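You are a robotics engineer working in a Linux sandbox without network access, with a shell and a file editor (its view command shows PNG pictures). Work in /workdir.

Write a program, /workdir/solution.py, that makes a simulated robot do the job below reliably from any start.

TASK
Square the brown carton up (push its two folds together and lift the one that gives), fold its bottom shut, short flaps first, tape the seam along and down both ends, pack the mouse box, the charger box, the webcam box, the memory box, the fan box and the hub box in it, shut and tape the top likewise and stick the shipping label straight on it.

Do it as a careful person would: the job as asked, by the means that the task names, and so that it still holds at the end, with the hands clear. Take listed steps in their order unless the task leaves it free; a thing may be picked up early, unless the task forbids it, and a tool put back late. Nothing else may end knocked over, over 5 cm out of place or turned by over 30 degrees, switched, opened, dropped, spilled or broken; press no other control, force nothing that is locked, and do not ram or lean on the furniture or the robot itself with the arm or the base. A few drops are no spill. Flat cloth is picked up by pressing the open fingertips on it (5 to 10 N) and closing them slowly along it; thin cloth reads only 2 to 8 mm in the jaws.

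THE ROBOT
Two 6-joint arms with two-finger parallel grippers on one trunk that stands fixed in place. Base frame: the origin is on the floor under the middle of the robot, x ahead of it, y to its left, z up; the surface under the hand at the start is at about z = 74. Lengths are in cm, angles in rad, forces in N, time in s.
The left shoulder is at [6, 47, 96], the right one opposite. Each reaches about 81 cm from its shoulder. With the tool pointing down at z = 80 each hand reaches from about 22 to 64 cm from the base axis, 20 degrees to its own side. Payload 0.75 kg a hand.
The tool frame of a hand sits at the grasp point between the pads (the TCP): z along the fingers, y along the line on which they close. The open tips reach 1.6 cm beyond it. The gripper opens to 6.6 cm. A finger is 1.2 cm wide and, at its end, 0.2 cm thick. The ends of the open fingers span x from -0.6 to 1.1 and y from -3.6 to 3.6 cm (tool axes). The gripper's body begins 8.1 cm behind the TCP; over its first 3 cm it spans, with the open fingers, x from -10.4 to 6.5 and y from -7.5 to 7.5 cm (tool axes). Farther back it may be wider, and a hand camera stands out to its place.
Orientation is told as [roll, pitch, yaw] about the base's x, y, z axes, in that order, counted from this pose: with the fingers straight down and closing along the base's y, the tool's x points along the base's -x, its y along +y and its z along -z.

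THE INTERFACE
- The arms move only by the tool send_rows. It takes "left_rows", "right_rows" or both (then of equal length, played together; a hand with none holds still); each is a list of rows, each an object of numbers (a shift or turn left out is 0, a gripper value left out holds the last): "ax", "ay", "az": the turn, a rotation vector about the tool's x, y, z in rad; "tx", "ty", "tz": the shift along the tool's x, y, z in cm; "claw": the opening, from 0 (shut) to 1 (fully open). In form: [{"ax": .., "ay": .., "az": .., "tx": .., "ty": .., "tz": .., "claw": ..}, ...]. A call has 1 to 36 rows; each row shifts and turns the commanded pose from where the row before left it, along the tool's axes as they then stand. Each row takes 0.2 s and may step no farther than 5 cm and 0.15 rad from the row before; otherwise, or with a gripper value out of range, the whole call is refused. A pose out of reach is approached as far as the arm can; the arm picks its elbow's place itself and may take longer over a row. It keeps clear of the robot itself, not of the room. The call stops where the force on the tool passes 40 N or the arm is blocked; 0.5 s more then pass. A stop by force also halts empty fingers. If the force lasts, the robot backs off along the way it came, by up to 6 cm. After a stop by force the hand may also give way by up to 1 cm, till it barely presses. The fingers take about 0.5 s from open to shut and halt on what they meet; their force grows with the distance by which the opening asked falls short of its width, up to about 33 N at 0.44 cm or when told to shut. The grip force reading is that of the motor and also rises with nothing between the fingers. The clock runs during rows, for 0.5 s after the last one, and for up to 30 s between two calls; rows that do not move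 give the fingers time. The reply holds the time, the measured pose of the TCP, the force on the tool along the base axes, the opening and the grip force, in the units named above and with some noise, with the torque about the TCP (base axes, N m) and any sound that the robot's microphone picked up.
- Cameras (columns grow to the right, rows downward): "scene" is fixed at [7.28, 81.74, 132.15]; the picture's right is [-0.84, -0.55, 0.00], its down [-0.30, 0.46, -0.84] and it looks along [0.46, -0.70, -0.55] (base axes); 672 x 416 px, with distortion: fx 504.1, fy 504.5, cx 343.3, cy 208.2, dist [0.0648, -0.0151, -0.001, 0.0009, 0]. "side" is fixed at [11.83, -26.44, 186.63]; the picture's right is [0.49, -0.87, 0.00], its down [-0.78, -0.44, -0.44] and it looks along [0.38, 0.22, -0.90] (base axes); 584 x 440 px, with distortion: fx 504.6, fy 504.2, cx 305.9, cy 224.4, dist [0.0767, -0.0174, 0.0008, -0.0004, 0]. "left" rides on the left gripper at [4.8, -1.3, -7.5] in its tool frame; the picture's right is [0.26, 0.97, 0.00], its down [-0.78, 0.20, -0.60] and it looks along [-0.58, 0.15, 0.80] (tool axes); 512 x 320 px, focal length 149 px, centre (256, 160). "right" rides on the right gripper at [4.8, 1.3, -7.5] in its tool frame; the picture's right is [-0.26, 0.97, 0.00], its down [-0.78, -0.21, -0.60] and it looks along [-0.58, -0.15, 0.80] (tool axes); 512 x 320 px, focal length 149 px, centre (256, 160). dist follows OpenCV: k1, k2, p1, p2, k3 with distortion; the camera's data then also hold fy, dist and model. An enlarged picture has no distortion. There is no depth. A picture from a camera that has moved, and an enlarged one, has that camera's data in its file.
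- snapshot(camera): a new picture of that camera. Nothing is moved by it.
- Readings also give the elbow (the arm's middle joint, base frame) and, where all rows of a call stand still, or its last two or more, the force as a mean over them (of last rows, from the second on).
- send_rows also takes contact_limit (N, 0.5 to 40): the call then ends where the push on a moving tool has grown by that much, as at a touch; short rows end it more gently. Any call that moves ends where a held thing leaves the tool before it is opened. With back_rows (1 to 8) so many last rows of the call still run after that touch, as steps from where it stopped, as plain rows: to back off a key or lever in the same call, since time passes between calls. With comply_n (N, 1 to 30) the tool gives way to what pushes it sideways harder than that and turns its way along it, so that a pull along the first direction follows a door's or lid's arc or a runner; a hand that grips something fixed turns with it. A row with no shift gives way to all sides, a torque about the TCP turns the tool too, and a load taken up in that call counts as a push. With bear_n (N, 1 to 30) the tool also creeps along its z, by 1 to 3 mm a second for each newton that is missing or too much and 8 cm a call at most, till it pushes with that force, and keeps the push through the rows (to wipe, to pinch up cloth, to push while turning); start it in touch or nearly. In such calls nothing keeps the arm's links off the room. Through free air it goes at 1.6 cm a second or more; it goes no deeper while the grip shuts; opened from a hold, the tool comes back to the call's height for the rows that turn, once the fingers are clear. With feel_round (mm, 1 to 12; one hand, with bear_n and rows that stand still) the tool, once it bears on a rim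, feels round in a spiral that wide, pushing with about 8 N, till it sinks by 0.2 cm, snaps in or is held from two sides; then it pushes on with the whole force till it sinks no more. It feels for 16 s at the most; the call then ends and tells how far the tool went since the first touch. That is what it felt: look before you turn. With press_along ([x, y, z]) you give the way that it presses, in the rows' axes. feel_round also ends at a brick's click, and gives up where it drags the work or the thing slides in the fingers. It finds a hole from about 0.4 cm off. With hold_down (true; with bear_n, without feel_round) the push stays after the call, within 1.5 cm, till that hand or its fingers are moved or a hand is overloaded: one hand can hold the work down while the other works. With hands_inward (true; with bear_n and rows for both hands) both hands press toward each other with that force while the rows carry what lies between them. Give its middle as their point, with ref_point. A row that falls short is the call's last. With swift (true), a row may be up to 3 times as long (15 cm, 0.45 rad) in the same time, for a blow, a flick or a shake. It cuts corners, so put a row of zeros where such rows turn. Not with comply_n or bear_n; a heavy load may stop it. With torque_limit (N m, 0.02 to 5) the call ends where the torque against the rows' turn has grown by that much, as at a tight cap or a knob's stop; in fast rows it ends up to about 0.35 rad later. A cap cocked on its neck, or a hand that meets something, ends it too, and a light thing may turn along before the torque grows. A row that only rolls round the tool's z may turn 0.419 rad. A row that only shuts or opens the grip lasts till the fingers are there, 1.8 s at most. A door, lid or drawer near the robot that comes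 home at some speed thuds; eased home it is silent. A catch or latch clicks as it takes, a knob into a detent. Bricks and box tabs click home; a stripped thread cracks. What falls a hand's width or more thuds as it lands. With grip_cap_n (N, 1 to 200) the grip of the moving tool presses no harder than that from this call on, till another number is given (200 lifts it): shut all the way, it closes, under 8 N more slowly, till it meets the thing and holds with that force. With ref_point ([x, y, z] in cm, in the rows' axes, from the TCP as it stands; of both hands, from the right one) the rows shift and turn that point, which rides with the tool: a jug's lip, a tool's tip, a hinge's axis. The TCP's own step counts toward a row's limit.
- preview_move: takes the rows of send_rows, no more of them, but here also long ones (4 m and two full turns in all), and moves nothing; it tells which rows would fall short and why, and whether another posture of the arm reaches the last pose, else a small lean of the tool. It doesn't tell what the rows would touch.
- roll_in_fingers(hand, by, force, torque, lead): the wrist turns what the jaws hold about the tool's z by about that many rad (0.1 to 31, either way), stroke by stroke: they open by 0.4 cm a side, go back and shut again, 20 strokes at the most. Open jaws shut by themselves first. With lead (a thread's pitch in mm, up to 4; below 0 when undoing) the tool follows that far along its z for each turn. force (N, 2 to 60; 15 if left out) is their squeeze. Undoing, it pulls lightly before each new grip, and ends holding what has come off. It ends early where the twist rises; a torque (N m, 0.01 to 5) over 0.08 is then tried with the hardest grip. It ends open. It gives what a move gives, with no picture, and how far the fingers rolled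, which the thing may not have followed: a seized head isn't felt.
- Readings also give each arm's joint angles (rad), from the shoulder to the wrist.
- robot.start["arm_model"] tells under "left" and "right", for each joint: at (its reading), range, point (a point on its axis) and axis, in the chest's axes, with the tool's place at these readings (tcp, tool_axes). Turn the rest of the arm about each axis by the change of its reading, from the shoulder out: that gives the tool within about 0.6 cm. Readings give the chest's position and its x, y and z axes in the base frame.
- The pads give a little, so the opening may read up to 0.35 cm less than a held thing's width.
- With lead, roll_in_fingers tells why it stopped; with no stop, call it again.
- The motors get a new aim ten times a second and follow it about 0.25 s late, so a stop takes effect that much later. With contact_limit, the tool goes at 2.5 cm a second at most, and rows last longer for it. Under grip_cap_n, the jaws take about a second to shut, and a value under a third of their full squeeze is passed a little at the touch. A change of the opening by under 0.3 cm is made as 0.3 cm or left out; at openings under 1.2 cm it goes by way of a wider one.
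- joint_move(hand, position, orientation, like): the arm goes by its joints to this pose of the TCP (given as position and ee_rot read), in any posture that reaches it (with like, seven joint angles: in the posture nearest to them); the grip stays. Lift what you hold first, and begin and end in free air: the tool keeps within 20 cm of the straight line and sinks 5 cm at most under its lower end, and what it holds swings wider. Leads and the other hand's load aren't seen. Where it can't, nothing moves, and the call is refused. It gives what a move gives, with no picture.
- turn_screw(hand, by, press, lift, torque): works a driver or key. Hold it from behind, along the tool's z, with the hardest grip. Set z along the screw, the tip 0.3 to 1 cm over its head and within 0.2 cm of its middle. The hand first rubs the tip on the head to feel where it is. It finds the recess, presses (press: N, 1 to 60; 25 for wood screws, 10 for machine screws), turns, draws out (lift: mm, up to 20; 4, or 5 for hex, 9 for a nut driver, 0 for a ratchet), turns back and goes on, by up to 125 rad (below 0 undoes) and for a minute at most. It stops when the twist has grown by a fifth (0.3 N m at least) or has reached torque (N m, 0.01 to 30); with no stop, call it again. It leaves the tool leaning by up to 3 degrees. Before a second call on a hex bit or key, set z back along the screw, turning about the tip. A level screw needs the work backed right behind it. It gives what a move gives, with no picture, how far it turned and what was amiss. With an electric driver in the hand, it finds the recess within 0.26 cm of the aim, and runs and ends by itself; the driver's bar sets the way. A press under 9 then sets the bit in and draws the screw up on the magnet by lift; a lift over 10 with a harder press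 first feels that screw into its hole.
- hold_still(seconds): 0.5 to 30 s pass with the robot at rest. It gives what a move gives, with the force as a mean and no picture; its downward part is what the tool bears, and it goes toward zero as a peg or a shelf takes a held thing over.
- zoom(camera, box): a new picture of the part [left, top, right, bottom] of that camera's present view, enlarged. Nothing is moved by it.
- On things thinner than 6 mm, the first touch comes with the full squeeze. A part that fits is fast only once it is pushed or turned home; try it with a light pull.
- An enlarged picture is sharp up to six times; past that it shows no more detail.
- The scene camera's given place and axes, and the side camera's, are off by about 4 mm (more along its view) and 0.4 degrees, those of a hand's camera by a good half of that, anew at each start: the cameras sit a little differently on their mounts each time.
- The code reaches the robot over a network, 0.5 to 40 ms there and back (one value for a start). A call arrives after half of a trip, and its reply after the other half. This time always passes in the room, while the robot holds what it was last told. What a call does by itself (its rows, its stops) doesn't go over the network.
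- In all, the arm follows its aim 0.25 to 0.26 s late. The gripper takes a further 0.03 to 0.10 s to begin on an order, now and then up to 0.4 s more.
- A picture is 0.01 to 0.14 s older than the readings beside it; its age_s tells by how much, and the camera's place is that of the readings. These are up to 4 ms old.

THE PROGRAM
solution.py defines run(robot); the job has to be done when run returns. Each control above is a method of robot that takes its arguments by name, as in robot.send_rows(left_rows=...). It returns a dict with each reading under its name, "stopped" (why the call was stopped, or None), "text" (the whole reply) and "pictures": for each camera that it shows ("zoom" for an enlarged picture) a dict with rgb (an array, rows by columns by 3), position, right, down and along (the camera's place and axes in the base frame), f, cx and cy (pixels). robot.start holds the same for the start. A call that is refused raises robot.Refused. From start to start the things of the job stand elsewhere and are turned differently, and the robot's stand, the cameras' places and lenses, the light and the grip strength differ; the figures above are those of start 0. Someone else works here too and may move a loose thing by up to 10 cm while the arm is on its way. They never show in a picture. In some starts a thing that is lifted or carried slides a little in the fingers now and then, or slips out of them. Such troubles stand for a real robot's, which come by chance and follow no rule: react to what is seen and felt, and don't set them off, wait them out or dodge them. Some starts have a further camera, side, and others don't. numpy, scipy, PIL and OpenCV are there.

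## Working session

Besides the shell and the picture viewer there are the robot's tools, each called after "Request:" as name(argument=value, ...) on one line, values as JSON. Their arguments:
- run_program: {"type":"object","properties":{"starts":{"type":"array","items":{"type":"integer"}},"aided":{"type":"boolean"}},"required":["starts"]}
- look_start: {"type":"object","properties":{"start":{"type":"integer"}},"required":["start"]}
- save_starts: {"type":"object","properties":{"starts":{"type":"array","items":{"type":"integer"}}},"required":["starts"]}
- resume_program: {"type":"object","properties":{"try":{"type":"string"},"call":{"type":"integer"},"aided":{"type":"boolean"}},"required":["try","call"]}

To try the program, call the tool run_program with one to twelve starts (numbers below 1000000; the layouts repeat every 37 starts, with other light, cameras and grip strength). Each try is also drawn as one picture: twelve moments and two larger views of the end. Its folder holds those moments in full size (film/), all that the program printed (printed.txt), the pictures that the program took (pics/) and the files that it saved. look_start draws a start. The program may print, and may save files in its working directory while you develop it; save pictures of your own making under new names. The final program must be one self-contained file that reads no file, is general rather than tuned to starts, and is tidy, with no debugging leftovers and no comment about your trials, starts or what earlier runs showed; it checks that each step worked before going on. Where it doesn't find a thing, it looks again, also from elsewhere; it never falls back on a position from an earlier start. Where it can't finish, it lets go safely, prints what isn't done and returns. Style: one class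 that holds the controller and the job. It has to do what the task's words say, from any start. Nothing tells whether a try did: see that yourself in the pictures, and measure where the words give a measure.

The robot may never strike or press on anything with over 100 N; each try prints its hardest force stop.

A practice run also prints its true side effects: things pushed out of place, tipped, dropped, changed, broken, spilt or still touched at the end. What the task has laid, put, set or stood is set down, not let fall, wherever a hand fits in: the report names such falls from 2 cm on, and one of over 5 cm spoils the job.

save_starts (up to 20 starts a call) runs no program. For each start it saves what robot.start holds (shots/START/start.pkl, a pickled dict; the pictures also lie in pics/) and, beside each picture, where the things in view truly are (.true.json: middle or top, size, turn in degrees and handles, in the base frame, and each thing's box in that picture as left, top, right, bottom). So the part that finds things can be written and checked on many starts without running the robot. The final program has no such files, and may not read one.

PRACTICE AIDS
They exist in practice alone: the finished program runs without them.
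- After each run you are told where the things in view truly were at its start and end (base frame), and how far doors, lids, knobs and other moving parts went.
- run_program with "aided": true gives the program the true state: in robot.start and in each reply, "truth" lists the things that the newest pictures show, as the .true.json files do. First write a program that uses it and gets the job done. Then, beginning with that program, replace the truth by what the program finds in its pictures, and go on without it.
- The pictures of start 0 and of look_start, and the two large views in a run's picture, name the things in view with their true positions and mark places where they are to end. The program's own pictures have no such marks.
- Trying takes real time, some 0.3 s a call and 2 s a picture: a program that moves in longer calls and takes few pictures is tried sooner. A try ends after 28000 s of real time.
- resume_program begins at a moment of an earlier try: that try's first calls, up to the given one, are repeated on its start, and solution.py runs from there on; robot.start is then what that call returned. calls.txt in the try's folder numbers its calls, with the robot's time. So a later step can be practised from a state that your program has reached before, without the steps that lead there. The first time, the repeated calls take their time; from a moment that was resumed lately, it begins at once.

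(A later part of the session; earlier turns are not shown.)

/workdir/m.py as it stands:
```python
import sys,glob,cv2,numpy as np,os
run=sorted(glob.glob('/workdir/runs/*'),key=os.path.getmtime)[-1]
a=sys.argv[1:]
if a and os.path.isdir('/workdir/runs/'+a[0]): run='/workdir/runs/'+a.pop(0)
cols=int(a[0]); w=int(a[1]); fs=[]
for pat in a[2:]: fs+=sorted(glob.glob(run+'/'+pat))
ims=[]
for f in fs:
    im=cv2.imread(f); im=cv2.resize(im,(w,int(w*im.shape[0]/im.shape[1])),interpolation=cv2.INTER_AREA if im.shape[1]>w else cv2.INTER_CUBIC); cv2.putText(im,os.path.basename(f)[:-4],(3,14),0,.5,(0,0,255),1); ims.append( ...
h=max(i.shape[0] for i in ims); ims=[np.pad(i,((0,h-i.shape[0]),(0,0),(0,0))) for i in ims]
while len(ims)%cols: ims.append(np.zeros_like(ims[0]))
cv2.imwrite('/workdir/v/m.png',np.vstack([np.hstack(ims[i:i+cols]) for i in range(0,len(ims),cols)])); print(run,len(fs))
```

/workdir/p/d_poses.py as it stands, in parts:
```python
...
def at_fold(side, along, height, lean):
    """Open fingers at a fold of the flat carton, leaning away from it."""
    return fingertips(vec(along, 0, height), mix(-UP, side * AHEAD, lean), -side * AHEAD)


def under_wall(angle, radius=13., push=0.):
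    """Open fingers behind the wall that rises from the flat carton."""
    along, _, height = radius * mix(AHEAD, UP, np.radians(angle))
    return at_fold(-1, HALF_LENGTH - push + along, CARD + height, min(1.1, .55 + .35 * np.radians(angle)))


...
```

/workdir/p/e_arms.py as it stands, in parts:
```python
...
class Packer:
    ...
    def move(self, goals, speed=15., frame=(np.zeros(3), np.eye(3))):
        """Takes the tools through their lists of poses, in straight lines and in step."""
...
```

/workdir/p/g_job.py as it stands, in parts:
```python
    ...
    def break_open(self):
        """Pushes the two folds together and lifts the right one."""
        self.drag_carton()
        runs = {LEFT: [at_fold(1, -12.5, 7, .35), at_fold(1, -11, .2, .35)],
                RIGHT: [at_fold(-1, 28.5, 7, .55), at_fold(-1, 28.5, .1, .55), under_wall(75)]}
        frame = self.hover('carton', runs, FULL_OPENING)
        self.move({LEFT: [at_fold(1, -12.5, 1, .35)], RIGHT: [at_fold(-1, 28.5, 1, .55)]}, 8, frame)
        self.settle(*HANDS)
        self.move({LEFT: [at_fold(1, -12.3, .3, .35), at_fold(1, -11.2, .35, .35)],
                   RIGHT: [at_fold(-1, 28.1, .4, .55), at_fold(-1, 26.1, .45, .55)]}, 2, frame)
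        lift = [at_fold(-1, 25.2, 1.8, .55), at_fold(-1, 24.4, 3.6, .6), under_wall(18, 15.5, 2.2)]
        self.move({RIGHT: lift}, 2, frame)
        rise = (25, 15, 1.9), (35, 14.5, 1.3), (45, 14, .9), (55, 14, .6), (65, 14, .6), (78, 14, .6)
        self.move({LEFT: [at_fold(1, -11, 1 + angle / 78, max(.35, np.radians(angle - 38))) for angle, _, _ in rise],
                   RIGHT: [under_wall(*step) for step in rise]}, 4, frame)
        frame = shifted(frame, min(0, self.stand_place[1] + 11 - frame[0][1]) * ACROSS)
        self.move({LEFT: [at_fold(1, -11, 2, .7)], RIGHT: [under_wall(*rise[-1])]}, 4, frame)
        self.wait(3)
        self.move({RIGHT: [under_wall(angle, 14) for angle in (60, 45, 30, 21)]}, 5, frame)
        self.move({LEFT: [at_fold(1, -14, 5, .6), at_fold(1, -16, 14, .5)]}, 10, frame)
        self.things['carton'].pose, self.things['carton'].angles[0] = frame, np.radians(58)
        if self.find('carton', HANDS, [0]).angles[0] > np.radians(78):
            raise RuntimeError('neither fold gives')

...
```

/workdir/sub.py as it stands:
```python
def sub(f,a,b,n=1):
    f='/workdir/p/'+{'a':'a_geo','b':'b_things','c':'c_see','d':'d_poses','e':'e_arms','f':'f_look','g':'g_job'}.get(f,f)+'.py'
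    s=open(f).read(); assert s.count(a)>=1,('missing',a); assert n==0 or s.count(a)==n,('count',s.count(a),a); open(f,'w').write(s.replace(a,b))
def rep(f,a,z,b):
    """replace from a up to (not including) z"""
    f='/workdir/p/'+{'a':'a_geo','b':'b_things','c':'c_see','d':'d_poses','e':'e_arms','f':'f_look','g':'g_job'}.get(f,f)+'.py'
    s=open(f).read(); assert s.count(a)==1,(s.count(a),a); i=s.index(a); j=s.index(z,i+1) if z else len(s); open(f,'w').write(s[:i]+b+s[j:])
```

Request:
resume_program(try="116_start319", call=177, aided=true)

```text
start 319: the program ran to its end; ended at 300 s after 47 calls; force stops 0; side effects: parcel right is still touched; parcel left is still touched; picture: runs/117_start319/film.png
truly, at the start (base frame, cm): mouse box middle [36.3, 25.4, 75.9], turned -112.0 degrees; brown carton inside top [28.7, 3.6, 82.3], turned -71.0 degrees; charger box middle [30.2, 39.8, 75.7], turned -144.0 degrees; webcam box middle [51.9, 42.7, 76.3], turned -151.0 degrees; memory box middle [63.7, 35.4, 75.0], turned 159.0 degrees; fan box middle [58.0, 16.7, 75.2], turned 65.0 degrees; hub box middle [48.3, 20.9, 75.2], turned -58.0 degrees; shipping label middle [54.4, -45.6, 81.5], turned -67.0 degrees; brown carton left top flap middle [40.2, 10.7, 74.8], turned to 0.0 degrees (shut 90.0, open 0.0); brown carton left wall middle [32.0, 7.9, 74.8], turned to 2.0 degrees (shut 90.0, open 0.0); brown carton front top flap middle [41.6, 8.0, 74.2], turned to 0.0 degrees (shut 90.0, open 0.0); brown carton back bottom flap middle [29.5, -13.0, 75.1], turned to 0.0 degrees (shut 90.0, open 0.0); brown carton front bottom flap middle [24.3, 2.1, 74.2], turned to 0.0 degrees (shut 90.0, open 0.0); brown carton back wall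 middle [38.2, -10.1, 75.1], turned to 178.0 degrees (shut 90.0, open 0.0); brown carton left bottom flap middle [23.7, 5.0, 74.8], turned to 0.0 degrees (shut 90.0, open 0.0); brown carton right bottom flap middle [30.9, -15.8, 74.5], turned to -0.0 degrees (shut 90.0, open 0.0)
truly, at the end (base frame, cm): mouse box middle [44.8, 53.5, 75.9], turned 0.0 degrees; brown carton inside top [40.8, 17.2, 83.1], turned -100.0 degrees; charger box middle [34.3, 59.5, 75.7], turned 60.0 degrees; webcam box middle [51.9, 42.7, 76.3], turned -151.0 degrees; memory box middle [33.0, 50.4, 75.0], turned -120.0 degrees; fan box middle [60.0, 49.0, 75.2], turned 59.0 degrees; hub box middle [53.9, 53.5, 75.2], turned -31.0 degrees; shipping label middle [54.4, -45.6, 81.5], turned -67.0 degrees; brown carton left wall middle [47.0, 26.9, 84.0], turned to 86.1 degrees (shut 90.0, open 0.0); brown carton right wall middle [43.2, 4.9, 82.3], turned to 86.1 degrees (shut 90.0, open 0.0); brown carton left top flap middle [55.6, 25.4, 84.0], turned to 0.0 degrees (shut 90.0, open 0.0); brown carton left bottom flap middle [38.4, 28.4, 83.9], turned to 0.0 degrees (shut 90.0, open 0.0); brown carton right top flap middle [51.8, 3.4, 82.2], turned to 0.0 degrees (shut 90.0, open 0.0); brown carton back wall middle [44.9, 14.8, 91.2], turned to 93.9 degrees (shut 90.0, open 0.0); brown carton right bottom flap middle [34.6, 6.4, 82.2], turned to 0.0 degrees (shut 90.0, open 0.0); brown carton back top flap middle [53.9, 13.2, 91.2], turned to 0.0 degrees (shut 90.0, open 0.0)
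truly, parts that move: brown carton left top flap turns from 90 (shut) to 0 (open) degrees: 0 at the start, 0 to 0 on the way, 0 at the end; brown carton left wall turns from 90 (shut) to 0 (open) degrees: 2 at the start, 2 to 86.1 on the way, 86.1 at the end; brown carton front top flap turns from 90 (shut) to 0 (open) degrees: 0 at the start, 0 to 0.1 on the way, 0.1 at the end; brown carton back bottom flap turns from 90 (shut) to 0 (open) degrees: 0 at the start, 0 to 0 on the way, 0 at the end; brown carton front bottom flap turns from 90 (shut) to 0 (open) degrees: 0 at the start, 0 to 0.1 on the way, 0.1 at the end; brown carton back wall turns from 90 (shut) to 0 (open) degrees: 178 at the start, 93.9 to 178 on the way, 93.9 at the end; brown carton left bottom flap turns from 90 (shut) to 0 (open) degrees: 0 at the start, 0 to 0 on the way, 0 at the end; brown carton right bottom flap turns from 90 (shut) to 0 (open) degrees: -0 at the start, -0 to -0 on the way, 0 at the end
```

```bash
cd /workdir && grep -E "^(a|b|c[0-9]+) " runs/117_start319/log.txt | cut -c1-260; python3 m.py 117_start319 2 760 ga.jpg gb.jpg gc25.jpg gc35.jpg gc45.jpg gc55.jpg
```

```text
a L [ 0.3  0.6 -0.2] [-5. 10.  7.] R [ 0.4 -0.4  0.1] [ -7. -15.  10.] [('left wall', 2.0, [45.8, 20.0, 74.8]), ('back wall', 178.0, [42.7, 1.3, 75.1]), ('right wall', 2.0, [42.2, -1.7, 74.5])]
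b L [ 0.6  1.1 -0.1] [-4. 14. 11.] R [ 0.7 -2.  -1.4] [  1. -17.  -0.] [('left wall', 12.7, [46.2, 20.8, 76.3]), ('back wall', 167.4, [43.5, 2.1, 78.1]), ('right wall', 12.6, [43.0, -1.1, 75.9])]
c25 L [ 0.7  2.2 -0.8] [ 4. 17. -6.] R [ 0.8 -1.4 -0.7] [ -5. -20.   3.] [('left wall', 21.9, [46.3, 21.9, 77.7]), ('back wall', 158.1, [43.4, 3.6, 80.5]), ('right wall', 21.9, [42.8, 0.1, 77.1])]
c35 L [ 0.7  2.3 -0.8] [ 8. 15. -6.] R [ 1.1 -1.1  0.3] [ -3. -17.   6.] [('left wall', 34.1, [46.5, 22.8, 79.3]), ('back wall', 145.9, [43.7, 5.2, 83.5]), ('right wall', 34.1, [43.0, 0.8, 78.6])]
c45 L [ 0.7  2.3 -0.7] [ 7. 16. -5.] R [ 1.2 -0.5  1.5] [ -2. -14.   9.] [('left wall', 47.8, [46.6, 23.9, 81.0]), ('back wall', 132.2, [44.0, 7.4, 86.4]), ('right wall', 47.8, [43.1, 1.9, 80.0])]
c55 L [ 0.7  2.  -0.6] [ 5. 11. -4.] R [ 1.  -0.2  1.7] [ -3. -11.   9.] [('left wall', 58.1, [46.7, 24.7, 82.0]), ('back wall', 121.9, [44.2, 9.2, 88.2]), ('right wall', 58.1, [43.1, 2.7, 80.9])]
c65 L [ 0.5  1.8 -0.6] [ 0. 12.  0.] R [ 1.  -0.1  1.8] [ -5. -11.  13.] [('left wall', 69.6, [46.8, 25.7, 83.0]), ('back wall', 110.4, [44.5, 11.5, 89.8]), ('right wall', 69.6, [43.2, 3.7, 81.6])]
c78 L [ 0.4  0.9 -0.3] [-3.  7.  1.] R [0.8 0.2 2.2] [-3. -9. 14.] [('left wall', 86.1, [47.0, 26.9, 84.0]), ('back wall', 94.0, [44.9, 14.7, 91.2]), ('right wall', 86.1, [43.2, 4.9, 82.3])]
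/workdir/runs/117_start319 6
```

View /workdir/v/m.png

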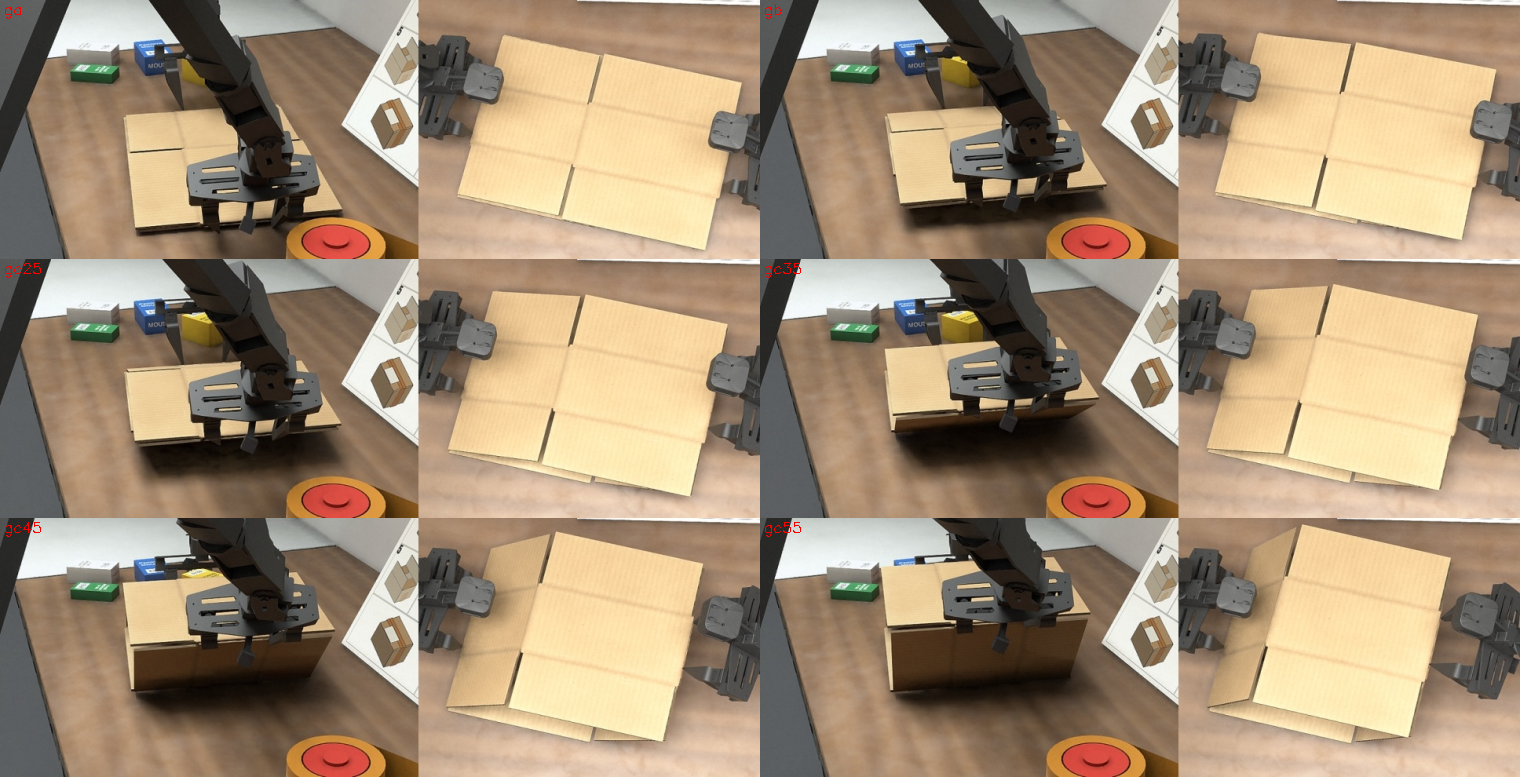

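```bash
cd /workdir && PYTHONPATH=. python3 - <<'E'
from sub import *
sub('g',"""        self.move({LEFT: [at_fold(1, -11, 1 + angle / 78, max(.35, np.radians(angle - 38))) for angle, _, _ in rise],
                   RIGHT: [under_wall(*step) for step in rise]}, 4, frame)
""","""        backing = (.5, .35), (.75, .35), (1.2, .35), (1.7, .35), (1.85, .47), (2, .7)
        self.move({LEFT: [at_fold(1, -11, *step) for step in backing],
                   RIGHT: [under_wall(*step) for step in rise]}, 4, frame)
""")
sub('g',"self.move({LEFT: [at_fold(1, -11, 2, .7)], RIGHT: [under_wall(*rise[-1])]}, 4, frame)","self.move({LEFT: [at_fold(1, -11, *backing[-1])], RIGHT: [under_wall(*rise[-1])]}, 4, frame)")
E
./build v=0; python3 dry2.py 2 12 19 20 | cut -c1-200;  W=170 H=125 python3 ver.py 116 319 320 321 322 323
```

```text
2 ok y0 18 calls 536 rows 3130 24s 
12 ok y0 19 calls 539 rows 3269 26s 
19 ok y0 21 calls 526 rows 3195 25s break_open/l/webcam:0.0@1659
20 ok y0 16 calls 498 rows 3106 24s 
```

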